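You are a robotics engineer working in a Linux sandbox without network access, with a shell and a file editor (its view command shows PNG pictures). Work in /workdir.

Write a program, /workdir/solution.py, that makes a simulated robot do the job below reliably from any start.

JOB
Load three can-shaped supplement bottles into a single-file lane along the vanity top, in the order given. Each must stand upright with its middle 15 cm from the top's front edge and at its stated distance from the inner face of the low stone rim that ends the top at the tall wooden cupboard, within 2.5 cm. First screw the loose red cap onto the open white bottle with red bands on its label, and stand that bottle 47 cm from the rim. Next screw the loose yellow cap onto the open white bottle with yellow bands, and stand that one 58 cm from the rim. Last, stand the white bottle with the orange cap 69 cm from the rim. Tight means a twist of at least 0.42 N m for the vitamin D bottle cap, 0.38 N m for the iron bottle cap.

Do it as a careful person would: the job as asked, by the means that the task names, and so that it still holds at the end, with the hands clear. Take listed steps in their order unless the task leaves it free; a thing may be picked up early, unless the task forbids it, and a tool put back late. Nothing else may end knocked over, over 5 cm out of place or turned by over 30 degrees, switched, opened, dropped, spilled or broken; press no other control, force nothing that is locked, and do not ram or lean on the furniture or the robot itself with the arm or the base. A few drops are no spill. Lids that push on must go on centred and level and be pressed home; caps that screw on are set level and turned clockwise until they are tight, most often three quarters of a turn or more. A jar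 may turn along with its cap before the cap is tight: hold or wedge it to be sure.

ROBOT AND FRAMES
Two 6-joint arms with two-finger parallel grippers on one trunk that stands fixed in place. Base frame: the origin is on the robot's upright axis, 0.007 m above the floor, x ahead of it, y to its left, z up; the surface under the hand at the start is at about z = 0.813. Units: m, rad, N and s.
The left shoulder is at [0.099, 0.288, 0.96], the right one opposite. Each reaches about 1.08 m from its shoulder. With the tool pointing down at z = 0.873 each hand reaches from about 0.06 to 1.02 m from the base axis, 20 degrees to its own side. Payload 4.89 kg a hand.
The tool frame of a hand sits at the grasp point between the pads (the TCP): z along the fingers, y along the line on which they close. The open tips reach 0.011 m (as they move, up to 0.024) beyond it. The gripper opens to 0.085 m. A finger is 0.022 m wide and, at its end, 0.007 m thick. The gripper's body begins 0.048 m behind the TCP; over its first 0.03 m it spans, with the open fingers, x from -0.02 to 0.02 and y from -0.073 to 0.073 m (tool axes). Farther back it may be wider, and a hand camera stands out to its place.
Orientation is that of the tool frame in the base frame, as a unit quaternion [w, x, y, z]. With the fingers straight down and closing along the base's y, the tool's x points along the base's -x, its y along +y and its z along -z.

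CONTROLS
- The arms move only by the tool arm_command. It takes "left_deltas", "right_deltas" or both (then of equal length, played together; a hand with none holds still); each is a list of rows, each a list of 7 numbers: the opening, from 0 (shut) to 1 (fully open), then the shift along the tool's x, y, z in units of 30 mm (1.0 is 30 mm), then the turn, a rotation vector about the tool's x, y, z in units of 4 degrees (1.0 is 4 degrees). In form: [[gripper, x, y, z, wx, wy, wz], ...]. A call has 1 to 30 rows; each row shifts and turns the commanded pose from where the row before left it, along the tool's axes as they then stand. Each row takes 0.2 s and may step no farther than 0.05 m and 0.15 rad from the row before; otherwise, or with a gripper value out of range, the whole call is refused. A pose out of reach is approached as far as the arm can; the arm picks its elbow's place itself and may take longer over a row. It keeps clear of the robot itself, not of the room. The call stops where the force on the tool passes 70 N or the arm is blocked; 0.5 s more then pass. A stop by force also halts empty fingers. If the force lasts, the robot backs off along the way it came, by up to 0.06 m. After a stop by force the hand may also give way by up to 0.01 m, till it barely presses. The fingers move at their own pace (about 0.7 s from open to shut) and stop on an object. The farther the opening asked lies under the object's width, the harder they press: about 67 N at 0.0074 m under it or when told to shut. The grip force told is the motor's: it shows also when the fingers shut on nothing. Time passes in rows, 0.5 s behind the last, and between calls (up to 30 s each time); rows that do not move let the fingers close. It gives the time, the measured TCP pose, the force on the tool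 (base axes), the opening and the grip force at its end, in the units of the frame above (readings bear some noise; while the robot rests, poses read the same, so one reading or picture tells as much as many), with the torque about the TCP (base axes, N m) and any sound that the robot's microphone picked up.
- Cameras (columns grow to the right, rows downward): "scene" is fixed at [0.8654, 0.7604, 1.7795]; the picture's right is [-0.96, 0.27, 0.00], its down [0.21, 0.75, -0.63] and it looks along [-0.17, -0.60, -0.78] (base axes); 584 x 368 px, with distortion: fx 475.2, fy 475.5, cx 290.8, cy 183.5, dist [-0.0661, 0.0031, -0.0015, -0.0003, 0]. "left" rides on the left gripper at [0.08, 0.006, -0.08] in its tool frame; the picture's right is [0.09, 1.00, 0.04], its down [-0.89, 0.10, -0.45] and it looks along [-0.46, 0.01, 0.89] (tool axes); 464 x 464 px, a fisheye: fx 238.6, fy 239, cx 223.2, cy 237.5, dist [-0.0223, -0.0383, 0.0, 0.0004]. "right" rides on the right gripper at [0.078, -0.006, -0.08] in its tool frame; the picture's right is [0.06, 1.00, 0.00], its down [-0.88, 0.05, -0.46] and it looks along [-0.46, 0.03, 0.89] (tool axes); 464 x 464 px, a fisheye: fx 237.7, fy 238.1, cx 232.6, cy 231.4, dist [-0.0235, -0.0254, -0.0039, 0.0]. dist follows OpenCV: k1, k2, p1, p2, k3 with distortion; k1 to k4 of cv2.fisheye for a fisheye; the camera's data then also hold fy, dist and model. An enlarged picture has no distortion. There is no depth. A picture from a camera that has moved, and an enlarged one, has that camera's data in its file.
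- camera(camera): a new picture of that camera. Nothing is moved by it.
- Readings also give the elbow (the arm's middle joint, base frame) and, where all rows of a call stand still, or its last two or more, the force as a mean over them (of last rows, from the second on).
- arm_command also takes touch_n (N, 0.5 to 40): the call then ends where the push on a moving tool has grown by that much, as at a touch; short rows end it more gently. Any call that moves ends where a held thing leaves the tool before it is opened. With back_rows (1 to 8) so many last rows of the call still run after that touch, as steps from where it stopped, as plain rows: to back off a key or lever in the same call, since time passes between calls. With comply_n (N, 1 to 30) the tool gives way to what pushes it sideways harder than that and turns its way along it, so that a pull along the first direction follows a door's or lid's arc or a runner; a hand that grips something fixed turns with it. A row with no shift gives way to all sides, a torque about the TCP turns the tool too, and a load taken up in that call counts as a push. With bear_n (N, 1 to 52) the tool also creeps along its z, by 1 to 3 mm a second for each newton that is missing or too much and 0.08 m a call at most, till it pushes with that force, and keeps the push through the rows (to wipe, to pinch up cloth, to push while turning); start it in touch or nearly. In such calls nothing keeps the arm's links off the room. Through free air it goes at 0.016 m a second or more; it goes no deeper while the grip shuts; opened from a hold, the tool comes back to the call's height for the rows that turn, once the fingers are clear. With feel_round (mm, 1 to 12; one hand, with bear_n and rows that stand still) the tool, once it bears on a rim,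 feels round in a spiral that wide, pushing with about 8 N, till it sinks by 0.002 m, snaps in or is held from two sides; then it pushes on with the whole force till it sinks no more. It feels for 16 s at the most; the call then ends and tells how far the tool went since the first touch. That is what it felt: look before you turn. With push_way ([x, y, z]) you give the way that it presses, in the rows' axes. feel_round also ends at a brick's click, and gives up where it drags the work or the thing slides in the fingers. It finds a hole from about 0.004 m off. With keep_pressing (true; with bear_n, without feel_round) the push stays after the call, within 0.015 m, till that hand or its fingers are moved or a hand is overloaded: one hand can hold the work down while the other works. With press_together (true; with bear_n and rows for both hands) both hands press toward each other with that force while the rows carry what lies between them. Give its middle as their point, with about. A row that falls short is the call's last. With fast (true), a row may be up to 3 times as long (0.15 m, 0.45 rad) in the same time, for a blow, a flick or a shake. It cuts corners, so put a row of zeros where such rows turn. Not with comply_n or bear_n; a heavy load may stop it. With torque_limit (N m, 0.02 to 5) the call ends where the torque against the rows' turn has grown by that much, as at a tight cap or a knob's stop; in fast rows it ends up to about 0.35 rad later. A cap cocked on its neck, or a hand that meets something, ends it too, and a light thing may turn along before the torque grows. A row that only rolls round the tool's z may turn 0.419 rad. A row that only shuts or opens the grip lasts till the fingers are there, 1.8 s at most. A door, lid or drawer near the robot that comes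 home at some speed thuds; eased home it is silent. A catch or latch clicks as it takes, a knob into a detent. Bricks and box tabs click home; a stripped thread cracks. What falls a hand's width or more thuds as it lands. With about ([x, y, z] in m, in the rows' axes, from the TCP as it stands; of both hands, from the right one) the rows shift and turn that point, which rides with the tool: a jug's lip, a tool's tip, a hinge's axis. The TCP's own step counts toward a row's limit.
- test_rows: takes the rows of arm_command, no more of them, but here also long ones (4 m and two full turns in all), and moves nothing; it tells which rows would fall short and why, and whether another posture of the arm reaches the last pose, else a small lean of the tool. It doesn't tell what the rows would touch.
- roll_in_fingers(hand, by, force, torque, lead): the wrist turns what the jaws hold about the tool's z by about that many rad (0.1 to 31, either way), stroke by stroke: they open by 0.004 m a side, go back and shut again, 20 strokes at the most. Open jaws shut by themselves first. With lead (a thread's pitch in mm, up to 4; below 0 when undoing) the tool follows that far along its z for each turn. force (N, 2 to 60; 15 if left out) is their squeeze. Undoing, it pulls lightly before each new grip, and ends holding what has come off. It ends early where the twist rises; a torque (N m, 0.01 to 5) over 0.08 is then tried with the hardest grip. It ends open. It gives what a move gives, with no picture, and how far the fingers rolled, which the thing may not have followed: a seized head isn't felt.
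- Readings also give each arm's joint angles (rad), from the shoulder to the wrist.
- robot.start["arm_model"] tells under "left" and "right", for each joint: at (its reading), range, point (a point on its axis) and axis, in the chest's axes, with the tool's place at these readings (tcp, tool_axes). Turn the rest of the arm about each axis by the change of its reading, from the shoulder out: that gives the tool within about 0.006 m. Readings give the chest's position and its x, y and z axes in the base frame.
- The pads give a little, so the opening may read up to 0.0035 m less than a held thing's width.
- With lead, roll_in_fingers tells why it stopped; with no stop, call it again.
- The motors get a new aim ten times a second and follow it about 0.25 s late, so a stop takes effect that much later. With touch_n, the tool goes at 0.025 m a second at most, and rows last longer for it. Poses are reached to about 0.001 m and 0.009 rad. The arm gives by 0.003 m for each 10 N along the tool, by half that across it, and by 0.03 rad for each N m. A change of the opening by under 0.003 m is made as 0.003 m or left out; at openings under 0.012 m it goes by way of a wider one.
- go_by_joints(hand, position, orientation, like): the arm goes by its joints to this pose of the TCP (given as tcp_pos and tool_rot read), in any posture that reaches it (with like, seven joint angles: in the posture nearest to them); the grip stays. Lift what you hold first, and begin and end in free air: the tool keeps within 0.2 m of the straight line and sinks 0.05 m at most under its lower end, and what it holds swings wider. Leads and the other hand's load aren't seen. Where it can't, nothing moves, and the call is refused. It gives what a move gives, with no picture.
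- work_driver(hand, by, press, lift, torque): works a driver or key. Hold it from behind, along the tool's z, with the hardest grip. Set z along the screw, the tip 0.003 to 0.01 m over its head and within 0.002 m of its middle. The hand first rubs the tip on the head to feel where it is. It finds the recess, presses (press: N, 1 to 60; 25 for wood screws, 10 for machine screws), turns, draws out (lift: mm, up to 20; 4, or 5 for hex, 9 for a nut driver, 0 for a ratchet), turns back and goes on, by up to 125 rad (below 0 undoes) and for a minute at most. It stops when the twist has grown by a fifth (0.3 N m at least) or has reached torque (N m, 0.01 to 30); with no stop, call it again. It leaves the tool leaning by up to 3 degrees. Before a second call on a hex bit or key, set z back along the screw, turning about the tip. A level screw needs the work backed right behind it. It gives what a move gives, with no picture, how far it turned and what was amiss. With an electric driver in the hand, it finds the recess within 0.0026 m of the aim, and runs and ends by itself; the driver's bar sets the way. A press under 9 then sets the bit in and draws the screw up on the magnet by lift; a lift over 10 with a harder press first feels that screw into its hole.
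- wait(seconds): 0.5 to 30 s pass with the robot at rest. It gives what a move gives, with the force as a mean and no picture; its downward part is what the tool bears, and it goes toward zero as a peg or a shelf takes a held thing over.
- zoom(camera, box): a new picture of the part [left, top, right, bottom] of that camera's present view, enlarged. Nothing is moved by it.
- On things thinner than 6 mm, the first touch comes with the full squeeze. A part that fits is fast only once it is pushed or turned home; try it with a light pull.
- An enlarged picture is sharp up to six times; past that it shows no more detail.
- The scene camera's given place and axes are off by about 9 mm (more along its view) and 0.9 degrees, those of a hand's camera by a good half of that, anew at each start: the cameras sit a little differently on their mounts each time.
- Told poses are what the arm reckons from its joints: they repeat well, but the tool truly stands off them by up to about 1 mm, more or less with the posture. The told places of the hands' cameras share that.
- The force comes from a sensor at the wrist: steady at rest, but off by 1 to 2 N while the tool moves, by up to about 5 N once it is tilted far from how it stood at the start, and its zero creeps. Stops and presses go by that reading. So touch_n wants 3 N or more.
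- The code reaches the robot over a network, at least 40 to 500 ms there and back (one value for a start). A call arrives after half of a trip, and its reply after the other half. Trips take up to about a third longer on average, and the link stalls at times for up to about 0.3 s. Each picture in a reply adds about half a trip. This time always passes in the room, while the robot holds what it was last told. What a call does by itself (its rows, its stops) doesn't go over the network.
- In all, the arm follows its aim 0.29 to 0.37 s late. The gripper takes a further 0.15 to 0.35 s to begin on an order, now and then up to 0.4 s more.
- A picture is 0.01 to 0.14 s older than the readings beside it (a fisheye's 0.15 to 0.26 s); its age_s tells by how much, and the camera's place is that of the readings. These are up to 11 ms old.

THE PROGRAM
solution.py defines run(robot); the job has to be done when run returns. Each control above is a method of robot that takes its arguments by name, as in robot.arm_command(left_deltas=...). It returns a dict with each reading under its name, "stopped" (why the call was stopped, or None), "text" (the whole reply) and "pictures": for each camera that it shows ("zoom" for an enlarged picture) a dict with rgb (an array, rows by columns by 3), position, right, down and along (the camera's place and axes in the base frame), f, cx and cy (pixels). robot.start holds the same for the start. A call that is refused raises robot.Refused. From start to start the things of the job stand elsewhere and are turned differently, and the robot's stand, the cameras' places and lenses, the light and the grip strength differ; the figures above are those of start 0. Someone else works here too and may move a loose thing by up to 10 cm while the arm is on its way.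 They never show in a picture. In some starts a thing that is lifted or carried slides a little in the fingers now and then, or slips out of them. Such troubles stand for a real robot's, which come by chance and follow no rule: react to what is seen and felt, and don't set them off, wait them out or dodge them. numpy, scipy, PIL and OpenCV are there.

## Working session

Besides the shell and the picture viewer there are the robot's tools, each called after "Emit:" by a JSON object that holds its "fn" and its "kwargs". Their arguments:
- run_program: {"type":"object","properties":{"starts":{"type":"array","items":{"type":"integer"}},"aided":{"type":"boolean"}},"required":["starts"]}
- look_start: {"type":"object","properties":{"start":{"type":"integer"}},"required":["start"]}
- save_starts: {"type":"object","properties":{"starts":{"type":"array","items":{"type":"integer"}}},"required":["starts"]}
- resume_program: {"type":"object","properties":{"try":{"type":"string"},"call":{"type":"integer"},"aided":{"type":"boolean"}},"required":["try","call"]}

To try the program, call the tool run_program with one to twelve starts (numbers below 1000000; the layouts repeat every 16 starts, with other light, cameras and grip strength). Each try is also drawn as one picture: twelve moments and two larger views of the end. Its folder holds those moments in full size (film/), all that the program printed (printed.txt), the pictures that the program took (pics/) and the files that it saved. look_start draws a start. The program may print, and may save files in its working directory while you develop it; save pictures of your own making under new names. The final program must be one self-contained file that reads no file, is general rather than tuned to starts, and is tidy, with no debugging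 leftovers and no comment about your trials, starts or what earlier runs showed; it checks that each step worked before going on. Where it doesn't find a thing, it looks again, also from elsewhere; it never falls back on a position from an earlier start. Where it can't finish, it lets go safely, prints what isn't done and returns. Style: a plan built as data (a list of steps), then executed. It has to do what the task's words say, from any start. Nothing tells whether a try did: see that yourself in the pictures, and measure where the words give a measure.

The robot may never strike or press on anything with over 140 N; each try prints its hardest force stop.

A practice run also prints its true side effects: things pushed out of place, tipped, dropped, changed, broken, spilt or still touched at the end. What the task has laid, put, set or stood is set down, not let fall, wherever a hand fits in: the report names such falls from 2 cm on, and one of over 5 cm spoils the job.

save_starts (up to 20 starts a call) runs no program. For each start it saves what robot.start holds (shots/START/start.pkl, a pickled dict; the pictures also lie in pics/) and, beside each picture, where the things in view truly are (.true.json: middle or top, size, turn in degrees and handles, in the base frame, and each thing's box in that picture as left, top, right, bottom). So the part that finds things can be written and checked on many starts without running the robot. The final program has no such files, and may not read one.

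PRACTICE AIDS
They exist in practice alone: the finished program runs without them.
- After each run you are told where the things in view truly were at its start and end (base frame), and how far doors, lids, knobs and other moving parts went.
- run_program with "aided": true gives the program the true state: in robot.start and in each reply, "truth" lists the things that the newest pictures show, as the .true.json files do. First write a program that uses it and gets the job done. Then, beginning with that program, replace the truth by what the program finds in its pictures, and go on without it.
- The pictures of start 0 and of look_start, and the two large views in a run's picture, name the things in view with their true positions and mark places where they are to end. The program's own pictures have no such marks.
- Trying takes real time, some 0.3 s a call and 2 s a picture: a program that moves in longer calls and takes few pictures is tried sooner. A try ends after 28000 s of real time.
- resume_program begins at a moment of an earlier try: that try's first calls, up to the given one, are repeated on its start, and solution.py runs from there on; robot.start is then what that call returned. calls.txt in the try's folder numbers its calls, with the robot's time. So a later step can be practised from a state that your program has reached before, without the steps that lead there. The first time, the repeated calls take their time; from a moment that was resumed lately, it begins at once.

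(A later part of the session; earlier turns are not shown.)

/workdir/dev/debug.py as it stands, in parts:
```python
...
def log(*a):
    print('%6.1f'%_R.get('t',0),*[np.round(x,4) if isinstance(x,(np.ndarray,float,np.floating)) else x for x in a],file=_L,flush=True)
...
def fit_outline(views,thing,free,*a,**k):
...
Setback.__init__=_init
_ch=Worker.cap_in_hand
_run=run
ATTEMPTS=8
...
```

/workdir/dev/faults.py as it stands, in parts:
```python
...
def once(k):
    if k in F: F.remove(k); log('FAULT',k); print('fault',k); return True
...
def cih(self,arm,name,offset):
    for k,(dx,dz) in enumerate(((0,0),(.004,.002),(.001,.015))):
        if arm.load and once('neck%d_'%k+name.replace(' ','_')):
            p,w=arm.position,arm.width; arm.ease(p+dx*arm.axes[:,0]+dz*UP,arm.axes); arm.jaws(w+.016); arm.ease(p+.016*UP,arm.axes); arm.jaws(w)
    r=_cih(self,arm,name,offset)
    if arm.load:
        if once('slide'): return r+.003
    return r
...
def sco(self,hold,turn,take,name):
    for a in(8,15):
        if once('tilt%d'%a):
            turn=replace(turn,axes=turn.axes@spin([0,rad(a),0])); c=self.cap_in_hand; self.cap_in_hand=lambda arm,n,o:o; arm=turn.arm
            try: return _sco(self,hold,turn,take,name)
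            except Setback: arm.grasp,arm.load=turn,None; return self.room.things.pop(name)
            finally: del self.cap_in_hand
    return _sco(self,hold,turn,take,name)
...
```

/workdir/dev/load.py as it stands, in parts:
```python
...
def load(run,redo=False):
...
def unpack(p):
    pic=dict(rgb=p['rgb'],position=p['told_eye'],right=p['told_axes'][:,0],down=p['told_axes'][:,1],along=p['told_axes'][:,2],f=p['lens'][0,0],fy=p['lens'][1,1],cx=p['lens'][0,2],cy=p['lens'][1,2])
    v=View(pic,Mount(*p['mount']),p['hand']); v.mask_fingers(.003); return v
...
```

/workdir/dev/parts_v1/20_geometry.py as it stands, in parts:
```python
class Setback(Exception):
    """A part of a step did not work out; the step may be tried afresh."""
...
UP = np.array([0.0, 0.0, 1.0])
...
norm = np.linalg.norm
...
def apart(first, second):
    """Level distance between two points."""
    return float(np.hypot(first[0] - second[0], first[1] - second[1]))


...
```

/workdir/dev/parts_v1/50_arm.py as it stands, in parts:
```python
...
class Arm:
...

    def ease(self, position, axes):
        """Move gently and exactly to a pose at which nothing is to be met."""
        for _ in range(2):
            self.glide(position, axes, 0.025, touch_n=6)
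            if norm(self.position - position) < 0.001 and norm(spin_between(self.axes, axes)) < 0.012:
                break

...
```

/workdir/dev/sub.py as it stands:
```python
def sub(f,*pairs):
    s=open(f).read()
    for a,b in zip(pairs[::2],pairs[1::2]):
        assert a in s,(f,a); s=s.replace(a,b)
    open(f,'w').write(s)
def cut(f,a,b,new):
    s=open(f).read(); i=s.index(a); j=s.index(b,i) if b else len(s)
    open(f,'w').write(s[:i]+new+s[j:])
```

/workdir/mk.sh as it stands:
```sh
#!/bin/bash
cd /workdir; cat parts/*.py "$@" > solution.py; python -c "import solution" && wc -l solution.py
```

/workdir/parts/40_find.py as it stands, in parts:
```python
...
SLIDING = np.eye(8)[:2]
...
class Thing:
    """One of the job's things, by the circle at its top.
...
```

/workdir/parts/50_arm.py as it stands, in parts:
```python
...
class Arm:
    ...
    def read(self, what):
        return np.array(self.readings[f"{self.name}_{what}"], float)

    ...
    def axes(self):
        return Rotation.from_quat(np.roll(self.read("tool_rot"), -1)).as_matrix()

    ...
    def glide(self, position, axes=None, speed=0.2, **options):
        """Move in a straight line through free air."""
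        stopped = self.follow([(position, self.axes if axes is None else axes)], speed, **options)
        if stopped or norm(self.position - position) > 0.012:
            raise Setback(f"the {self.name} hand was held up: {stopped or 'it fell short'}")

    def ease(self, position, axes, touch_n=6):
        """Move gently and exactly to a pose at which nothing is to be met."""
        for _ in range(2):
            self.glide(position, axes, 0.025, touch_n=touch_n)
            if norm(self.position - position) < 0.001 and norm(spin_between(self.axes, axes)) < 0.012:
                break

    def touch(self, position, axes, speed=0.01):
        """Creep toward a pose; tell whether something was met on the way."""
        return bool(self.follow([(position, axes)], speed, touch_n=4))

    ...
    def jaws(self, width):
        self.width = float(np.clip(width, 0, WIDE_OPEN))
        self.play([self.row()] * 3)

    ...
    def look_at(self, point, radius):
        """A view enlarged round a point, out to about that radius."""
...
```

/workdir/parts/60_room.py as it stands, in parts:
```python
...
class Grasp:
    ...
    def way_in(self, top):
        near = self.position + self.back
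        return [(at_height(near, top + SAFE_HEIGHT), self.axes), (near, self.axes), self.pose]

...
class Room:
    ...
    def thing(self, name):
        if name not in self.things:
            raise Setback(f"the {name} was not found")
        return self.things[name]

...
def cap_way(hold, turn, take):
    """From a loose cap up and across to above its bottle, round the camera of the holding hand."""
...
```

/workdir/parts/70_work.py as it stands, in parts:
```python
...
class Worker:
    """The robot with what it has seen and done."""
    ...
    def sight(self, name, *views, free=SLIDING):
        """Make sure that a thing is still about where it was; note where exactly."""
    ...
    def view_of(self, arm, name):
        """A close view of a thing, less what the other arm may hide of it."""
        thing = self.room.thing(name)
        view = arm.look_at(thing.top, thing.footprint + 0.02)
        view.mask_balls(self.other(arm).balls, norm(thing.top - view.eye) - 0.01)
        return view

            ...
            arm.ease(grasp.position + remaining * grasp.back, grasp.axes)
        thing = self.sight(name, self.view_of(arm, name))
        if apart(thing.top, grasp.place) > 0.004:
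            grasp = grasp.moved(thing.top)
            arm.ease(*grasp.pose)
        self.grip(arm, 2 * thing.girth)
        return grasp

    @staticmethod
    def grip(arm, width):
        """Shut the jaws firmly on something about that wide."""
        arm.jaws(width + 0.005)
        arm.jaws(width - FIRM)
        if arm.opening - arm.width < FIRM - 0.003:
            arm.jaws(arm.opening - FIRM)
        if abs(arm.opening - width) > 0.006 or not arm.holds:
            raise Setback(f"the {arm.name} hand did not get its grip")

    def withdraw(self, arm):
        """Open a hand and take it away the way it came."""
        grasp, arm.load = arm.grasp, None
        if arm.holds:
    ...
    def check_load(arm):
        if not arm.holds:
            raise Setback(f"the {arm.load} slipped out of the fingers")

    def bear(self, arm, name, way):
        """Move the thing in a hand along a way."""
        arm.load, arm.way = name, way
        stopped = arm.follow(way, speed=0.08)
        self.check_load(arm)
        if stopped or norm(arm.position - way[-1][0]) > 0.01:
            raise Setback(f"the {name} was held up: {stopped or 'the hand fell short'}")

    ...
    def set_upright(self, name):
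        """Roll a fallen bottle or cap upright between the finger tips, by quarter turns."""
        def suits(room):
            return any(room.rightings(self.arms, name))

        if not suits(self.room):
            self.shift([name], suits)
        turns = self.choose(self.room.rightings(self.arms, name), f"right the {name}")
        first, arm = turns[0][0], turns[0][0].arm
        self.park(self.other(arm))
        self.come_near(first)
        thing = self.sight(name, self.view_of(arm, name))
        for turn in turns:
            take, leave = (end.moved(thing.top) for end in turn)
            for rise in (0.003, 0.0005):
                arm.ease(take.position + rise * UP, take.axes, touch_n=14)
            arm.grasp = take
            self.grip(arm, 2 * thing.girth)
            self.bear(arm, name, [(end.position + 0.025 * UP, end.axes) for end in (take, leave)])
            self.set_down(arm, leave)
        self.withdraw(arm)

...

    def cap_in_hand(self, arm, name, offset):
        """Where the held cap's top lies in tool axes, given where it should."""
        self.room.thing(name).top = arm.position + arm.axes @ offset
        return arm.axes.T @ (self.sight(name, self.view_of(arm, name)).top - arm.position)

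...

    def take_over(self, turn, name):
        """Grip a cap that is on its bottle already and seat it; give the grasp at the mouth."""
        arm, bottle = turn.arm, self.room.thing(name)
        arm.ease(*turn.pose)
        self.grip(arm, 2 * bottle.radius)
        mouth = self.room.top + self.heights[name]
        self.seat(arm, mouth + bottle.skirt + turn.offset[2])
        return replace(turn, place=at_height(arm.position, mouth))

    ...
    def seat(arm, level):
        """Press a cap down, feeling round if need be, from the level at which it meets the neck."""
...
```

View /workdir/view/a.jpg

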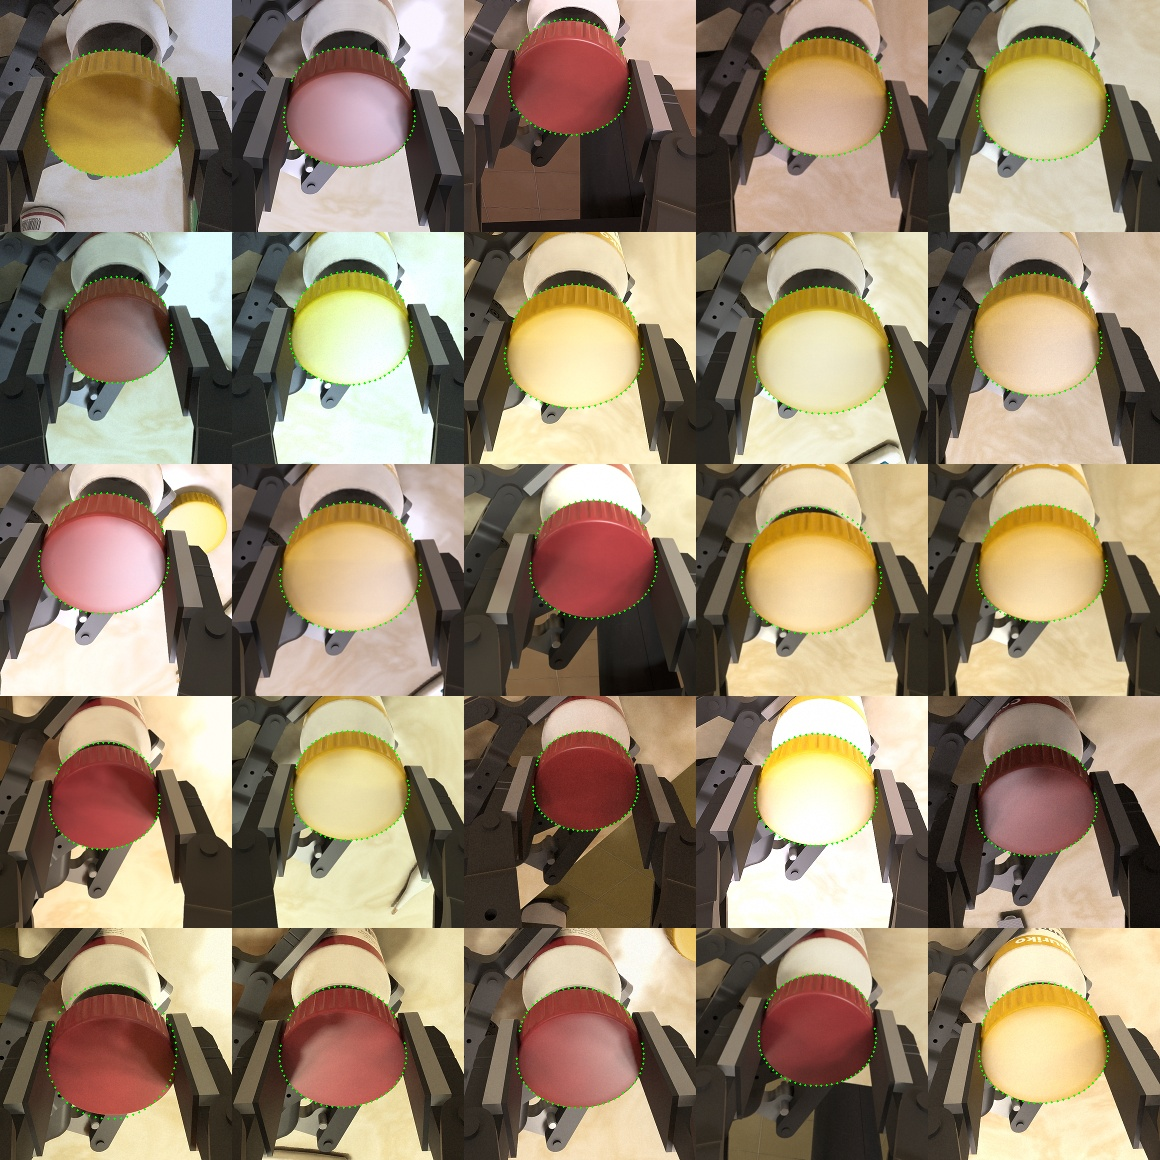

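```bash
cd /workdir && cat > /tmp/e.py <<'EOF'
exec(open('/workdir/dev/sub.py').read())
f='/workdir/parts/70_work.py'
cut(f,'    def cap_in_hand','    def take_over','''    def rise_in_fingers(self, arm, name, offset):
        """How far a held cap has slid up from this place in tool axes; it must still be centred."""
        cap = replace(self.room.thing(name), top=arm.position + arm.axes @ offset)
        view = arm.look_at(cap.top, cap.radius + 0.02)
        view.clear[:] = 1
        along_fingers_first = np.pad(arm.axes.T[::-1], ((0, 0), (0, 5)))
        fitted, _, share = fit_outline([view], cap, along_fingers_first, 0.01)
        rise = fitted.top[2] - cap.top[2]
        if share < 0.7 or apart(fitted.top, cap.top) > 0.0025 or not -0.004 < rise < 0.008:
            raise Setback(f"the {name} slid in the fingers")
        return rise

    def set_cap_on(self, hold, turn, take, name):
        """Fetch the cap and lower it, centred and level, till it sinks over the neck."""
        arm = turn.arm
        arm.glide(*turn.way_in(self.room.top)[0])
        take = self.take(take, name)
        cap = self.sight(name, self.view_of(arm, name))
        offset = arm.axes.T @ (cap.top - arm.position)
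        self.bear(arm, name, cap_way(hold, turn, take))
        on_neck = turn.place + cap.skirt * UP - turn.axes @ offset
        arm.ease(on_neck + 0.007 * UP, turn.axes)
        on_neck -= self.rise_in_fingers(arm, name, offset) * UP
        if not arm.touch(on_neck - 1.3 * cap.skirt * UP, turn.axes, speed=0.005):
            raise Setback(f"the {name} did not meet the neck")
        self.seat(arm, on_neck[2])
        arm.grasp, arm.load = turn, None
        return self.room.things.pop(name)

''')
sub(f,'''            for rise in (0.003, 0.0005):
                arm.ease(take.position + rise * UP, take.axes, touch_n=14)
''','''            arm.jaws(2 * thing.girth + 0.016)
            arm.glide(take.position + 0.008 * UP, take.axes, speed=0.025, touch_n=14)
            arm.ease(*take.pose)
''','''    @staticmethod
    def check_load(arm):
        if not arm.holds:
            raise Setback(f"the {arm.load} slipped out of the fingers")

    def bear(self, arm''','''    def bear(self, arm''','''        self.check_load(arm)
        if stopped''','''        if not arm.holds:
            raise Setback(f"the {name} slipped out of the fingers")
        if stopped''')
sub('/workdir/parts/50_arm.py','def ease(self, position, axes, touch_n=6):','def ease(self, position, axes):','0.025, touch_n=touch_n)','0.025, touch_n=6)')
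sub('/workdir/dev/faults.py','cap_in_hand','rise_in_fingers','lambda arm,n,o:o','lambda arm,n,o:0',"if once('slide'): return r+.003","if once('slide'): raise Setback('slide')")
sub('/workdir/dev/debug.py','_ch=Worker.cap_in_hand\n','')
EOF
python /tmp/e.py; grep -n check_load parts/*; cat > /tmp/a.py <<'EOF'
exec(open('/workdir/dev/load.py').read())
import re
Q=[]
for d in sorted(glob.glob('runs/01[2-7]*')):
    L=open(d+'/log.txt').read().split('\n'); s=''
    for a,b in zip(L,L[1:]):
        m=re.search(r'fit (\d+) cap',b)
        if m and ('set_cap_on/ease' in a or 'set_cap_on/bear' in a or 'cih' in a):
            n=int(m[1])
            P,t,_=pickle.load(open(d+'/f%03d.pkl'%(n-1),'rb')); v=unpack(P[0]); t=fit_outline([v],Thing(**t),SLIDING,.014)[0]; off=v.hand[1].T@(t.top-v.hand[0])
            v=unpack(pickle.load(open(d+'/f%03d.pkl'%n,'rb'))[0][0]); v.clear[:]=1; pos,ax,_=v.hand; t.top=pos+ax@off
            f,_,sh=fit_outline([v],t,np.pad(ax.T[::-1],((0,0),(0,5))),.01); dd=ax.T@(f.top-t.top)*1000
            if norm(dd)>1.6 or sh<.88: print(d[5:],n,dd.round(1),round(sh,2),'dropped' if 'cih' in a else '')
            else: Q.append(dd)
print(len(Q),np.mean(Q,0).round(2),np.std(Q,0).round(2))
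EOF
python /tmp/a.py
```

```text
012_start15 20 [-0.   0.3 -6.7] 1.0 
012_start3 7 [ 1.8  0.7 -1.3] 0.97 
012_start6 7 [ 1.3  0.1 -2. ] 1.0 
012_start6 23 [ 1.2 -0.5 -2.1] 0.98 
012_start7 26 [ 1.2  0.4 -1.6] 0.95 
012_start8 10 [ 1.4  0.1 -1.8] 1.0 
013_start160 10 [ 0.9  0.5 -1.3] 1.0 
013_start171 7 [ 1.3  0.3 -1.6] 1.0 
013_start2 7 [ 1.1  0.1 -1.3] 1.0 
015_start20 14 [ 1.1 -0.8 -1.7] 1.0 
015_start20 30 [ 1.2 -0.1 -7.7] 0.91 
015_start20 38 [ 1.  -0.1 -1.6] 0.94 
015_start24 10 [ 0.7 -0.  -1.8] 1.0 
015_start24 24 [ 1.4  0.5 -2. ] 0.94 
016_start19 50 [ 1.6  0.5 -1.7] 1.0 
016_start24 13 [ 0.4  0.2 -1.7] 1.0 
016_start26 9 [ 0.8  0.4 -1.5] 1.0 
016_start30 9 [ 0.7  0.2 -1.6] 0.92 
017_start19 34 [  4.    0.5 -13. ] 0.33 dropped
017_start21 9 [ 8.2  0.4 -5.3] 0.8 dropped
017_start21 30 [14.9  0.6 -4.7] 0.55 dropped
017_start34 9 [0.8 3.  8.6] 0.53 dropped
017_start34 25 [ 0.5 -0.1 -6.5] 0.98 
017_start34 35 [ 0.5  0.1 -3.3] 0.91 
017_start34 61 [-5.7  9.5 -4.9] 0.31 dropped
017_start38 11 [ 0.9 -0.  -3.8] 1.0 
36 [ 0.14  0.05 -0.35] [0.32 0.21 0.58]
```

```bash
cd /workdir && sed -i 's/ax.T\[::-1\]/ax.T[[2,1]]/' /tmp/a.py && python /tmp/a.py && grep -n -A12 "def rise_in_fingers" parts/70_work.py
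```

```text
012_start15 20 [-0.   0.3 -6.7] 1.0 
015_start20 30 [ 0.  -0.1 -6.7] 0.88 
017_start19 34 [-0.  -0.5 -9.3] 0.23 dropped
017_start21 9 [-0.  -0.4  0.4] 0.66 dropped
017_start21 30 [-0.   2.3  7. ] 0.34 dropped
017_start34 9 [-0.   2.1  9.6] 0.59 dropped
017_start34 25 [-0.  -0.2 -6.1] 0.98 
017_start34 35 [ 0.   0.1 -2.8] 0.91 
017_start34 61 [ 0.  10.8 -8.9] 0.3 dropped
017_start38 11 [ 0.   0.  -3.1] 1.0 
52 [ 0.    0.09 -0.36] [0.   0.26 0.42]
278:    def rise_in_fingers(self, arm, name, offset):
279-        """How far a held cap has slid up from this place in tool axes; it must still be centred."""
280-        cap = replace(self.room.thing(name), top=arm.position + arm.axes @ offset)
281-        view = arm.look_at(cap.top, cap.radius + 0.02)
282-        view.clear[:] = 1
283-        along_fingers_first = np.pad(arm.axes.T[::-1], ((0, 0), (0, 5)))
284-        fitted, _, share = fit_outline([view], cap, along_fingers_first, 0.01)
285-        rise = fitted.top[2] - cap.top[2]
286-        if share < 0.7 or apart(fitted.top, cap.top) > 0.0025 or not -0.004 < rise < 0.008:
287-            raise Setback(f"the {name} slid in the fingers")
288-        return rise
289-
290-    def set_cap_on(self, hold, turn, take, name):
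```

```bash
cd /workdir && python - <<'EOF'
exec(open('/workdir/dev/sub.py').read())
sub('parts/70_work.py','''        along_fingers_first = np.pad(arm.axes.T[::-1], ((0, 0), (0, 5)))
        fitted, _, share = fit_outline([view], cap, along_fingers_first, 0.01)
''','''        along_y_and_z = np.pad(arm.axes.T[1:], ((0, 0), (0, 5)))
        fitted, _, share = fit_outline([view], cap, along_y_and_z, 0.01)
''','if share < 0.7 or apart(fitted.top, cap.top) > 0.0025 or not -0.004 < rise < 0.008:','if share < 0.75 or not arm.holds or not -0.004 < rise < 0.008:',
'from this place in tool axes; it must still be centred.','between the pads from this place in tool axes.')
EOF
./mk.sh dev/debug.py; rm -f runs/01[567]_*/survey[4-9].pkl
```

```text
1728 solution.py
```

Emit:
{"fn": "run_program", "kwargs": {"starts": [400,401,403,404,405,408,412,413]}}

```text
start 400: the program ran to its end; ended at 871 s after 374 calls; force stops 0; side effects: none; picture: runs/018_start400/film.png
truly, at the start (base frame, m): 
truly, at the end (base frame, m): iron bottle middle [0.708, -0.189, 0.853], turned -146.0 degrees; middle of the vanity top top [0.864, 0.144, 0.813], turned -83.0 degrees; vitamin D bottle middle [0.694, -0.08, 0.857], turned 157.0 degrees; vitamin C bottle middle [0.681, 0.03, 0.85], turned -91.0 degrees; cough syrup cap middle [0.602, -0.279, 0.901], turned -143.0 degrees; antacid flip lid middle [0.65, -0.318, 0.933], turned to -0.0 degrees (shut 0.0, open 165.0); antacid bottle cap middle [0.65, -0.318, 0.926], turned -89.0 degrees; cream carton scrap middle [0.641, -0.402, 0.878], turned 14.0 degrees; caplet blister middle [0.64, -0.401, 0.874], turned -80.0 degrees; caplet blister middle [0.634, -0.408, 0.867], turned -74.0 degrees; caplet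 blister middle [0.643, -0.4, 0.86], turned -67.0 degrees; cough syrup bottle middle [0.602, -0.279, 0.86], turned -143.0 degrees; antacid bottle middle [0.65, -0.318, 0.871], turned -89.0 degrees; cold sore gel tube middle [0.661, -0.467, 0.856], turned 12.0 degrees; softgel blister middle [0.672, -0.541, 0.853], turned -84.0 degrees; medicine organizer case middle [0.702, -0.465, 0.863], turned -77.0 degrees
truly, parts that move: antacid flip lid turns from 0 (shut) to 165 (open) degrees: -0 at the start, -0 to -0 on the way, -0 at the end; next name key slides from 0 (shut) to 2 (open) mm: -0 at the start, -0 to -0 on the way, -0 at the end; printer power key slides from 0 (shut) to 2 (open) mm: -0 at the start, -0 to -0 on the way, -0 at the end; print key slides from 0 (shut) to 2 (open) mm: -0 at the start, -0 to -0 on the way, -0 at the end; scale tare button slides from 0 (shut) to 2 (open) mm: -0 at the start, -0 to -0 on the way, -0 at the end; tape cover turns from 0 (shut) to 115 (open) degrees: -0 at the start, -0 to -0 on the way, -0 at the end; thermometer key slides from 0 (shut) to 2 (open) mm: -0 at the start, -0 to -0 on the way, -0 at the end; Monday lid turns from 0 (shut) to 125 (open) degrees: -0 at the start, -0 to -0 on the way, -0 at the end
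Done: screw the red cap onto the bottle with red bands.
Done: stand that bottle 47 cm from the rim.
Done: screw the yellow cap onto the bottle with yellow bands.
Done: stand that bottle 58 cm from the rim.
Done: stand the bottle with the orange cap 69 cm from the rim.
All three bottles stand capped in the lane.

start 401: the program ran to its end; ended at 1030 s after 495 calls; force stops 0; side effects: none; picture: runs/018_start401/film.png
truly, at the start (base frame, m): iron bottle middle [0.549, 0.079, 0.851], turned -29.0 degrees; middle of the vanity top top [0.837, 0.063, 0.811], turned -89.0 degrees; vitamin D bottle middle [0.517, 0.299, 0.855], turned 152.0 degrees; vitamin C bottle middle [0.954, -0.102, 0.848], turned -85.0 degrees; cough syrup cap middle [0.53, -0.327, 0.899], turned -158.0 degrees; antacid flip lid middle [0.576, -0.378, 0.931], turned to -0.0 degrees (shut 0.0, open 165.0); antacid bottle cap middle [0.576, -0.378, 0.924], turned -149.0 degrees; cough syrup bottle middle [0.53, -0.327, 0.858], turned -158.0 degrees; antacid bottle middle [0.576, -0.378, 0.869], turned -149.0 degrees; softgel blister middle [0.751, -0.158, 0.814], turned -12.0 degrees; printer power key middle [0.798, 0.289, 0.855], slid to -0.0 (shut 0.0, open 0.002); vitamin D bottle cap middle [0.714, 0.211, 0.817], turned -78.0 degrees; cream carton scrap middle [0.564, -0.459, 0.876], turned 9.0 degrees; caplet blister middle [0.563, -0.459, 0.872], turned -86.0 degrees; next name key middle [0.819, 0.263, 0.855], slid to -0.0 (shut 0.0, open 0.002); caplet blister middle [0.566, -0.458, 0.858], turned -73.0 degrees
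truly, at the end (base frame, m): iron bottle middle [0.649, -0.252, 0.851], turned -30.0 degrees; middle of the vanity top top [0.837, 0.063, 0.811], turned -89.0 degrees; vitamin D bottle middle [0.647, -0.143, 0.855], turned 147.0 degrees; vitamin C bottle middle [0.645, -0.033, 0.848], turned -70.0 degrees; antacid flip lid middle [0.576, -0.378, 0.931], turned to -0.0 degrees (shut 0.0, open 165.0); antacid bottle cap middle [0.576, -0.378, 0.924], turned -149.0 degrees; cough syrup cap middle [0.53, -0.327, 0.899], turned -158.0 degrees; cream carton scrap middle [0.564, -0.459, 0.876], turned 9.0 degrees; caplet blister middle [0.556, -0.465, 0.865], turned -80.0 degrees; cough syrup bottle middle [0.53, -0.327, 0.858], turned -158.0 degrees; antacid bottle middle [0.576, -0.378, 0.869], turned -149.0 degrees; cold sore gel tube middle [0.578, -0.526, 0.853], turned 6.0 degrees; medicine organizer case middle [0.619, -0.527, 0.861], turned -83.0 degrees; iron bottle cap middle [0.649, -0.252, 0.887], turned -77.0 degrees; spare organizer case lid middle [0.614, -0.521, 0.844], turned to -0.0 degrees (shut 0.0, open 180.0); cold tablet packet middle [0.629, -0.565, 0.874], turned -84.0 degrees
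truly, parts that move: antacid flip lid turns from 0 (shut) to 165 (open) degrees: -0 at the start, -0 to -0 on the way, -0 at the end; printer power key slides from 0 (shut) to 2 (open) mm: -0 at the start, -0 to -0 on the way, -0 at the end; next name key slides from 0 (shut) to 2 (open) mm: -0 at the start, -0 to -0 on the way, -0 at the end; green carton flap turns from 0 (shut) to 95 (open) degrees: 62 at the start, 62 to 62 on the way, 62 at the end; scale tare button slides from 0 (shut) to 2 (open) mm: -0 at the start, -0 to -0 on the way, -0 at the end; print key slides from 0 (shut) to 2 (open) mm: -0 at the start, -0 to -0 on the way, -0 at the end; tape cover turns from 0 (shut) to 115 (open) degrees: -0 at the start, -0 to -0 on the way, -0 at the end; thermometer key slides from 0 (shut) to 2 (open) mm: -0 at the start, -0 to -0 on the way, -0 at the end
Setback: the red cap slid in the fingers.
Done: screw the red cap onto the bottle with red bands.
Done: stand that bottle 47 cm from the rim.
Done: screw the yellow cap onto the bottle with yellow bands.
Done: stand that bottle 58 cm from the rim.
Done: stand the bottle with the orange cap 69 cm from the rim.
All three bottles stand capped in the lane.

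start 403: the program ran to its end; ended at 723 s after 341 calls; force stops 0; side effects: none; picture: runs/018_start403/film.png
truly, at the start (base frame, m): iron bottle middle [0.586, 0.219, 0.853], turned -108.0 degrees; middle of the vanity top top [0.812, 0.187, 0.813], turned -85.0 degrees; vitamin D bottle middle [0.562, 0.352, 0.857], turned -3.0 degrees; vitamin C bottle middle [0.949, 0.019, 0.85], turned -81.0 degrees; cough syrup cap middle [0.532, -0.22, 0.901], turned -164.0 degrees; antacid flip lid middle [0.584, -0.257, 0.934], turned to -0.0 degrees (shut 0.0, open 165.0); antacid bottle cap middle [0.584, -0.257, 0.926], turned -115.0 degrees; printer power key middle [0.776, 0.475, 0.857], slid to -0.0 (shut 0.0, open 0.002); next name key middle [0.774, 0.441, 0.857], slid to -0.0 (shut 0.0, open 0.002); print key middle [0.771, 0.407, 0.857], slid to -0.0 (shut 0.0, open 0.002); cough syrup bottle middle [0.532, -0.22, 0.86], turned -164.0 degrees; antacid bottle middle [0.584, -0.257, 0.871], turned -115.0 degrees; tumbler middle [0.754, 0.639, 0.862], turned -102.0 degrees; vitamin D bottle cap middle [0.686, 0.319, 0.819], turned -78.0 degrees; teaspoon middle [0.749, 0.56, 0.82], turned -14.0 degrees; label printer middle [0.828, 0.419, 0.835], turned -94.0 degrees
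truly, at the end (base frame, m): iron bottle middle [0.646, -0.137, 0.853], turned -111.0 degrees; middle of the vanity top top [0.812, 0.187, 0.813], turned -85.0 degrees; vitamin D bottle middle [0.636, -0.029, 0.857], turned -4.0 degrees; vitamin C bottle middle [0.627, 0.079, 0.85], turned -97.0 degrees; antacid flip lid middle [0.584, -0.257, 0.934], turned to -0.0 degrees (shut 0.0, open 165.0); antacid bottle cap middle [0.584, -0.257, 0.926], turned -115.0 degrees; cream carton scrap middle [0.572, -0.351, 0.878], turned 12.0 degrees; caplet blister middle [0.564, -0.358, 0.867], turned -76.0 degrees; cough syrup cap middle [0.532, -0.22, 0.901], turned -164.0 degrees; cotton swab middle [0.571, -0.422, 0.852], turned -79.0 degrees; cold sore gel tube middle [0.589, -0.417, 0.855], turned 10.0 degrees; antacid bottle middle [0.584, -0.257, 0.871], turned -115.0 degrees; softgel blister middle [0.598, -0.492, 0.853], turned -86.0 degrees; cough syrup bottle middle [0.532, -0.22, 0.86], turned -164.0 degrees; cold tablet packet middle [0.642, -0.453, 0.876], turned -80.0 degrees; medicine organizer case middle [0.63, -0.416, 0.863], turned -79.0 degrees
truly, parts that move: antacid flip lid turns from 0 (shut) to 165 (open) degrees: -0 at the start, -0 to -0 on the way, -0 at the end; printer power key slides from 0 (shut) to 2 (open) mm: -0 at the start, -0 to -0 on the way, -0 at the end; next name key slides from 0 (shut) to 2 (open) mm: -0 at the start, -0 to -0 on the way, -0 at the end; print key slides from 0 (shut) to 2 (open) mm: -0 at the start, -0 to -0 on the way, -0 at the end; thermometer key slides from 0 (shut) to 2 (open) mm: -0 at the start, -0 to -0 on the way, -0 at the end; tape cover turns from 0 (shut) to 115 (open) degrees: -0 at the start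, -0 to -0 on the way, -0 at the end; green carton flap turns from 0 (shut) to 95 (open) degrees: 62 at the start, 62 to 62 on the way, 62 at the end; Monday lid turns from 0 (shut) to 125 (open) degrees: -0 at the start, -0 to -0 on the way, -0 at the end
Done: screw the red cap onto the bottle with red bands.
Done: stand that bottle 47 cm from the rim.
Done: screw the yellow cap onto the bottle with yellow bands.
Done: stand that bottle 58 cm from the rim.
Done: stand the bottle with the orange cap 69 cm from the rim.
All three bottles stand capped in the lane.

start 404: the program ran to its end; ended at 805 s after 407 calls; force stops 0; side effects: none; picture: runs/018_start404/film.png
truly, at the start (base frame, m): 
truly, at the end (base frame, m): iron bottle middle [0.616, -0.286, 0.87], turned -93.0 degrees; middle of the vanity top top [0.843, 0.001, 0.83], turned -97.0 degrees; vitamin D bottle middle [0.628, -0.178, 0.874], turned -120.0 degrees; vitamin C bottle middle [0.641, -0.069, 0.867], turned -47.0 degrees; antacid flip lid middle [0.536, -0.39, 0.95], turned to -0.0 degrees (shut 0.0, open 165.0); antacid bottle cap middle [0.536, -0.39, 0.943], turned -154.0 degrees; cough syrup cap middle [0.498, -0.338, 0.918], turned -175.0 degrees; cream carton scrap middle [0.5, -0.478, 0.895], turned 1.0 degrees; caplet blister middle [0.498, -0.477, 0.891], turned -94.0 degrees; caplet blister middle [0.491, -0.483, 0.884], turned -88.0 degrees; caplet blister middle [0.502, -0.477, 0.877], turned -81.0 degrees; antacid bottle middle [0.536, -0.39, 0.888], turned -154.0 degrees; cough syrup bottle middle [0.498, -0.338, 0.877], turned -175.0 degrees; caplet blister middle [0.503, -0.475, 0.87], turned -104.0 degrees; cotton swab middle [0.485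, -0.547, 0.869], turned -91.0 degrees; cold sore gel tube middle [0.504, -0.546, 0.873], turned -2.0 degrees
truly, parts that move: antacid flip lid turns from 0 (shut) to 165 (open) degrees: -0 at the start, -0 to -0 on the way, -0 at the end; scale tare button slides from 0 (shut) to 2 (open) mm: -0 at the start, -0 to -0 on the way, -0 at the end; print key slides from 0 (shut) to 2 (open) mm: -0 at the start, -0 to -0 on the way, -0 at the end; next name key slides from 0 (shut) to 2 (open) mm: -0 at the start, -0 to -0 on the way, -0 at the end; thermometer key slides from 0 (shut) to 2 (open) mm: -0 at the start, -0 to -0 on the way, -0 at the end; tape cover turns from 0 (shut) to 115 (open) degrees: -0 at the start, -0 to -0 on the way, -0 at the end; printer power key slides from 0 (shut) to 2 (open) mm: -0 at the start, -0 to -0 on the way, -0 at the end; left drawer slides from 0 (shut) to 340 (open) mm: 0 at the start, 0 to 0 on the way, 0 at the end
Done: screw the red cap onto the bottle with red bands.
Done: stand that bottle 47 cm from the rim.
Done: screw the yellow cap onto the bottle with yellow bands.
Done: stand that bottle 58 cm from the rim.
Done: stand the bottle with the orange cap 69 cm from the rim.
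All three bottles stand capped in the lane.

start 405: the program ran to its end; ended at 773 s after 400 calls; force stops 0; side effects: none; picture: runs/018_start405/film.png
truly, at the start (base frame, m): iron bottle middle [0.57, 0.12, 0.859], turned -80.0 degrees; middle of the vanity top top [0.815, 0.052, 0.819], turned -92.0 degrees; vitamin D bottle middle [0.569, 0.034, 0.863], turned -64.0 degrees; vitamin C bottle middle [0.923, -0.12, 0.857], turned -92.0 degrees; cough syrup cap middle [0.492, -0.316, 0.908], turned -103.0 degrees; antacid flip lid middle [0.544, -0.368, 0.94], turned to -0.0 degrees (shut 0.0, open 165.0); antacid bottle cap middle [0.545, -0.368, 0.933], turned -148.0 degrees; cough syrup bottle middle [0.492, -0.316, 0.866], turned -103.0 degrees; antacid bottle middle [0.545, -0.368, 0.878], turned -148.0 degrees; softgel blister middle [0.718, -0.158, 0.823], turned -62.0 degrees; cream carton scrap middle [0.513, -0.454, 0.885], turned 6.0 degrees; caplet blister middle [0.511, -0.453, 0.881], turned -89.0 degrees; caplet blister middle [0.514, -0.452, 0.866], turned -76.0 degrees; caplet blister middle [0.504, -0.459, 0.873], turned -83.0 degrees; caplet blister middle [0.515, -0.45, 0.859], turned -100.0 degrees; saline packet middle [0.617, -0.459, 0.873], turned 95.0 degrees
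truly, at the end (base frame, m): iron bottle middle [0.61, -0.252, 0.859], turned -64.0 degrees; middle of the vanity top top [0.815, 0.052, 0.819], turned -92.0 degrees; vitamin D bottle middle [0.615, -0.142, 0.863], turned -78.0 degrees; vitamin C bottle middle [0.617, -0.032, 0.857], turned -61.0 degrees; antacid flip lid middle [0.544, -0.368, 0.94], turned to -0.0 degrees (shut 0.0, open 165.0); antacid bottle cap middle [0.545, -0.368, 0.933], turned -148.0 degrees; cough syrup cap middle [0.492, -0.316, 0.908], turned -103.0 degrees; cream carton scrap middle [0.513, -0.454, 0.885], turned 6.0 degrees; caplet blister middle [0.511, -0.453, 0.881], turned -89.0 degrees; caplet blister middle [0.504, -0.459, 0.873], turned -83.0 degrees; caplet blister middle [0.514, -0.452, 0.866], turned -76.0 degrees; caplet blister middle [0.515, -0.45, 0.859], turned -100.0 degrees; cough syrup bottle middle [0.492, -0.316, 0.866], turned -103.0 degrees; antacid bottle middle [0.545, -0.368, 0.878], turned -148.0 degrees; cotton swab middle [0.504, -0.524, 0.858], turned -86.0 degrees; cold sore gel tube middle [0.522, -0.521, 0.862], turned 3.0 degrees
truly, parts that move: antacid flip lid turns from 0 (shut) to 165 (open) degrees: -0 at the start, -0 to -0 on the way, -0 at the end; printer power key slides from 0 (shut) to 2 (open) mm: -0 at the start, -0 to -0 on the way, -0 at the end; scale tare button slides from 0 (shut) to 2 (open) mm: -0 at the start, -0 to -0 on the way, -0 at the end; next name key slides from 0 (shut) to 2 (open) mm: -0 at the start, -0 to -0 on the way, -0 at the end; print key slides from 0 (shut) to 2 (open) mm: -0 at the start, -0 to -0 on the way, -0 at the end; tape cover turns from 0 (shut) to 115 (open) degrees: -0 at the start, -0 to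 -0 on the way, -0 at the end; thermometer key slides from 0 (shut) to 2 (open) mm: -0 at the start, -0 to -0 on the way, -0 at the end; Monday lid turns from 0 (shut) to 125 (open) degrees: -0 at the start, -0 to -0 on the way, -0 at the end
Done: screw the red cap onto the bottle with red bands.
Done: stand that bottle 47 cm from the rim.
Done: screw the yellow cap onto the bottle with yellow bands.
Done: stand that bottle 58 cm from the rim.
Done: stand the bottle with the orange cap 69 cm from the rim.
All three bottles stand capped in the lane.

start 408: the program ran to its end; ended at 811 s after 382 calls; force stops 0; side effects: none; picture: runs/018_start408/film.png
truly, at the start (base frame, m): iron bottle middle [0.602, 0.36, 0.853], turned 24.0 degrees; middle of the vanity top top [0.828, 0.109, 0.813], turned -90.0 degrees; vitamin D bottle middle [0.512, 0.457, 0.857], turned 62.0 degrees; vitamin C bottle middle [0.931, -0.076, 0.851], turned -78.0 degrees; cough syrup cap middle [0.515, -0.271, 0.902], turned -162.0 degrees; antacid flip lid middle [0.559, -0.323, 0.934], turned to -0.0 degrees (shut 0.0, open 165.0); antacid bottle cap middle [0.559, -0.323, 0.927], turned -96.0 degrees; cough syrup bottle middle [0.515, -0.271, 0.86], turned -162.0 degrees; printer power key middle [0.792, 0.335, 0.858], slid to -0.0 (shut 0.0, open 0.002); antacid bottle middle [0.559, -0.323, 0.872], turned -96.0 degrees; teaspoon middle [0.804, 0.492, 0.821], turned 24.0 degrees; vitamin D bottle cap middle [0.716, 0.246, 0.82], turned -65.0 degrees; next name key middle [0.819, 0.314, 0.858], slid to -0.0 (shut 0.0, open 0.002); tape cover middle [0.879, 0.392, 0.857], turned to -0.0 degrees (shut 0.0, open 115.0); label printer middle [0.867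, 0.347, 0.835], turned -38.0 degrees; iron bottle cap middle [0.711, 0.123, 0.82], turned -50.0 degrees
truly, at the end (base frame, m): iron bottle middle [0.63, -0.201, 0.853], turned 22.0 degrees; middle of the vanity top top [0.828, 0.109, 0.813], turned -90.0 degrees; vitamin D bottle middle [0.632, -0.091, 0.857], turned 62.0 degrees; vitamin C bottle middle [0.633, 0.018, 0.851], turned -77.0 degrees; antacid flip lid middle [0.559, -0.323, 0.934], turned to -0.0 degrees (shut 0.0, open 165.0); antacid bottle cap middle [0.559, -0.323, 0.927], turned -96.0 degrees; cough syrup cap middle [0.515, -0.271, 0.902], turned -162.0 degrees; cream carton scrap middle [0.54, -0.405, 0.879], turned 7.0 degrees; caplet blister middle [0.532, -0.411, 0.867], turned -81.0 degrees; cotton swab middle [0.533, -0.475, 0.852], turned -84.0 degrees; antacid bottle middle [0.559, -0.323, 0.872], turned -96.0 degrees; cold sore gel tube middle [0.552, -0.472, 0.856], turned 5.0 degrees; cough syrup bottle middle [0.515, -0.271, 0.86], turned -162.0 degrees; cold tablet packet middle [0.601, -0.513, 0.877], turned -85.0 degrees; medicine organizer case middle [0.593, -0.475, 0.864], turned -84.0 degrees; spare organizer case lid middle [0.588, -0.469, 0.847], turned to -0.0 degrees (shut 0.0, open 180.0)
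truly, parts that move: antacid flip lid turns from 0 (shut) to 165 (open) degrees: -0 at the start, -0 to -0 on the way, -0 at the end; printer power key slides from 0 (shut) to 2 (open) mm: -0 at the start, -0 to -0 on the way, -0 at the end; next name key slides from 0 (shut) to 2 (open) mm: -0 at the start, -0 to -0 on the way, -0 at the end; tape cover turns from 0 (shut) to 115 (open) degrees: -0 at the start, -0 to -0 on the way, -0 at the end; print key slides from 0 (shut) to 2 (open) mm: -0 at the start, -0 to -0 on the way, -0 at the end; thermometer key slides from 0 (shut) to 2 (open) mm: -0 at the start, -0 to -0 on the way, -0 at the end; Monday lid turns from 0 (shut) to 125 (open) degrees: -0 at the start, -0 to -0 on the way, -0 at the end; Tuesday lid turns from 0 (shut) to 125 (open) degrees: -0 at the start, -0 to -0 on the way, -0 at the end
Done: screw the red cap onto the bottle with red bands.
Done: stand that bottle 47 cm from the rim.
Done: screw the yellow cap onto the bottle with yellow bands.
Done: stand that bottle 58 cm from the rim.
Done: stand the bottle with the orange cap 69 cm from the rim.
All three bottles stand capped in the lane.

start 412: the program ran to its end; ended at 752 s after 338 calls; force stops 0; side effects: none; picture: runs/018_start412/film.png
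truly, at the start (base frame, m): iron bottle middle [0.551, 0.074, 0.858], turned -9.0 degrees; middle of the vanity top top [0.85, -0.008, 0.818], turned -93.0 degrees; vitamin D bottle middle [0.584, 0.253, 0.862], turned -117.0 degrees; vitamin C bottle middle [0.945, -0.182, 0.856], turned -103.0 degrees; cough syrup cap middle [0.521, -0.373, 0.907], turned 159.0 degrees; antacid flip lid middle [0.563, -0.422, 0.939], turned to -0.0 degrees (shut 0.0, open 165.0); antacid bottle cap middle [0.563, -0.422, 0.932], turned -102.0 degrees; cough syrup bottle middle [0.521, -0.373, 0.865], turned 159.0 degrees; antacid bottle middle [0.563, -0.422, 0.877], turned -102.0 degrees; vitamin D bottle cap middle [0.731, 0.15, 0.825], turned -34.0 degrees; softgel blister middle [0.747, -0.192, 0.822], turned -78.0 degrees; print key middle [0.848, 0.234, 0.863], slid to -0.0 (shut 0.0, open 0.002); next name key middle [0.87, 0.26, 0.863], slid to -0.0 (shut 0.0, open 0.002); cream carton scrap middle [0.536, -0.507, 0.884], turned 4.0 degrees; caplet blister middle [0.535, -0.507, 0.88], turned -90.0 degrees; caplet blister middle [0.538, -0.506, 0.866], turned -77.0 degrees
truly, at the end (base frame, m): iron bottle middle [0.639, -0.313, 0.858], turned -15.0 degrees; middle of the vanity top top [0.85, -0.008, 0.818], turned -93.0 degrees; vitamin D bottle middle [0.644, -0.203, 0.862], turned -117.0 degrees; vitamin C bottle middle [0.65, -0.094, 0.856], turned 15.0 degrees; antacid flip lid middle [0.563, -0.422, 0.939], turned to -0.0 degrees (shut 0.0, open 165.0); cough syrup cap middle [0.521, -0.373, 0.907], turned 159.0 degrees; antacid bottle cap middle [0.563, -0.422, 0.932], turned -102.0 degrees; cream carton scrap middle [0.536, -0.507, 0.884], turned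 4.0 degrees; cough syrup bottle middle [0.521, -0.373, 0.865], turned 159.0 degrees; caplet blister middle [0.535, -0.507, 0.88], turned -90.0 degrees; caplet blister middle [0.528, -0.513, 0.873], turned -84.0 degrees; antacid bottle middle [0.563, -0.422, 0.877], turned -102.0 degrees; iron bottle cap middle [0.639, -0.313, 0.895], turned -74.0 degrees; cold sore gel tube middle [0.544, -0.575, 0.861], turned 2.0 degrees; medicine organizer case middle [0.585, -0.58, 0.869], turned -87.0 degrees; saline packet middle [0.64, -0.515, 0.872], turned 93.0 degrees
truly, parts that move: antacid flip lid turns from 0 (shut) to 165 (open) degrees: -0 at the start, -0 to -0 on the way, -0 at the end; print key slides from 0 (shut) to 2 (open) mm: -0 at the start, -0 to -0 on the way, -0 at the end; next name key slides from 0 (shut) to 2 (open) mm: -0 at the start, -0 to -0 on the way, -0 at the end; scale tare button slides from 0 (shut) to 2 (open) mm: -0 at the start, -0 to -0 on the way, -0 at the end; printer power key slides from 0 (shut) to 2 (open) mm: -0 at the start, -0 to -0 on the way, -0 at the end; thermometer key slides from 0 (shut) to 2 (open) mm: -0 at the start, -0 to -0 on the way, -0 at the end; tape cover turns from 0 (shut) to 115 (open) degrees: -0 at the start, -0 to -0 on the way, -0 at the end; Monday lid turns from 0 (shut) to 125 (open) degrees: -0 at the start, -0 to -0 on the way, -0 at the end
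Done: screw the red cap onto the bottle with red bands.
Done: stand that bottle 47 cm from the rim.
Done: screw the yellow cap onto the bottle with yellow bands.
Done: stand that bottle 58 cm from the rim.
Done: stand the bottle with the orange cap 69 cm from the rim.
All three bottles stand capped in the lane.

start 413: the program ran to its end; ended at 801 s after 396 calls; force stops 0; side effects: none; picture: runs/018_start413/film.png
truly, at the start (base frame, m): iron bottle middle [0.671, 0.299, 0.852], turned -152.0 degrees; middle of the vanity top top [0.873, 0.163, 0.812], turned -87.0 degrees; vitamin D bottle middle [0.63, 0.435, 0.856], turned -107.0 degrees; vitamin C bottle middle [0.988, -0.006, 0.849], turned -96.0 degrees; cough syrup cap middle [0.583, -0.229, 0.9], turned -173.0 degrees; antacid flip lid middle [0.629, -0.284, 0.932], turned to -0.0 degrees (shut 0.0, open 165.0); antacid bottle cap middle [0.629, -0.284, 0.925], turned -93.0 degrees; cough syrup bottle middle [0.583, -0.229, 0.859], turned -173.0 degrees; antacid bottle middle [0.629, -0.284, 0.87], turned -93.0 degrees; tumbler middle [0.81, 0.658, 0.855], turned -88.0 degrees; printer power key middle [0.841, 0.382, 0.856], slid to -0.0 (shut 0.0, open 0.002); softgel blister middle [0.793, -0.027, 0.816], turned -110.0 degrees; cream carton scrap middle [0.615, -0.367, 0.877], turned 10.0 degrees; caplet blister middle [0.613, -0.367, 0.873], turned -84.0 degrees; vitamin D bottle cap middle [0.746, 0.284, 0.818], turned -87.0 degrees; caplet blister middle [0.616, -0.365, 0.859], turned -71.0 degrees
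truly, at the end (base frame, m): iron bottle middle [0.693, -0.157, 0.852], turned -152.0 degrees; middle of the vanity top top [0.873, 0.163, 0.812], turned -87.0 degrees; vitamin D bottle middle [0.689, -0.048, 0.856], turned -107.0 degrees; vitamin C bottle middle [0.682, 0.062, 0.849], turned -111.0 degrees; antacid flip lid middle [0.629, -0.284, 0.932], turned to -0.0 degrees (shut 0.0, open 165.0); antacid bottle cap middle [0.629, -0.284, 0.925], turned -93.0 degrees; cream carton scrap middle [0.615, -0.367, 0.877], turned 10.0 degrees; cough syrup cap middle [0.583, -0.229, 0.9], turned -173.0 degrees; caplet blister middle [0.607, -0.373, 0.866], turned -78.0 degrees; cold sore gel tube middle [0.63, -0.433, 0.854], turned 8.0 degrees; antacid bottle middle [0.629, -0.284, 0.87], turned -93.0 degrees; cough syrup bottle middle [0.583, -0.229, 0.859], turned -173.0 degrees; softgel blister middle [0.636, -0.508, 0.852], turned -88.0 degrees; cold tablet packet middle [0.682, -0.471, 0.875], turned -82.0 degrees; medicine organizer case middle [0.671, -0.434, 0.862], turned -81.0 degrees; spare organizer case lid middle [0.666, -0.428, 0.845], turned to -0.0 degrees (shut 0.0, open 180.0)
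truly, parts that move: antacid flip lid turns from 0 (shut) to 165 (open) degrees: -0 at the start, -0 to -0 on the way, -0 at the end; printer power key slides from 0 (shut) to 2 (open) mm: -0 at the start, -0 to -0 on the way, -0 at the end; next name key slides from 0 (shut) to 2 (open) mm: -0 at the start, -0 to -0 on the way, -0 at the end; tape cover turns from 0 (shut) to 115 (open) degrees: -0 at the start, -0 to -0 on the way, -0 at the end; print key slides from 0 (shut) to 2 (open) mm: -0 at the start, -0 to -0 on the way, -0 at the end; thermometer key slides from 0 (shut) to 2 (open) mm: -0 at the start, -0 to -0 on the way, -0 at the end; green carton flap turns from 0 (shut) to 95 (open) degrees: 62 at the start, 62 to 62 on the way, 62 at the end; Monday lid turns from 0 (shut) to 125 (open) degrees: -0 at the start, -0 to -0 on the way, -0 at the end
Done: screw the red cap onto the bottle with red bands.
Done: stand that bottle 47 cm from the rim.
Done: screw the yellow cap onto the bottle with yellow bands.
Done: stand that bottle 58 cm from the rim.
Done: stand the bottle with the orange cap 69 cm from the rim.
All three bottles stand capped in the lane.
```

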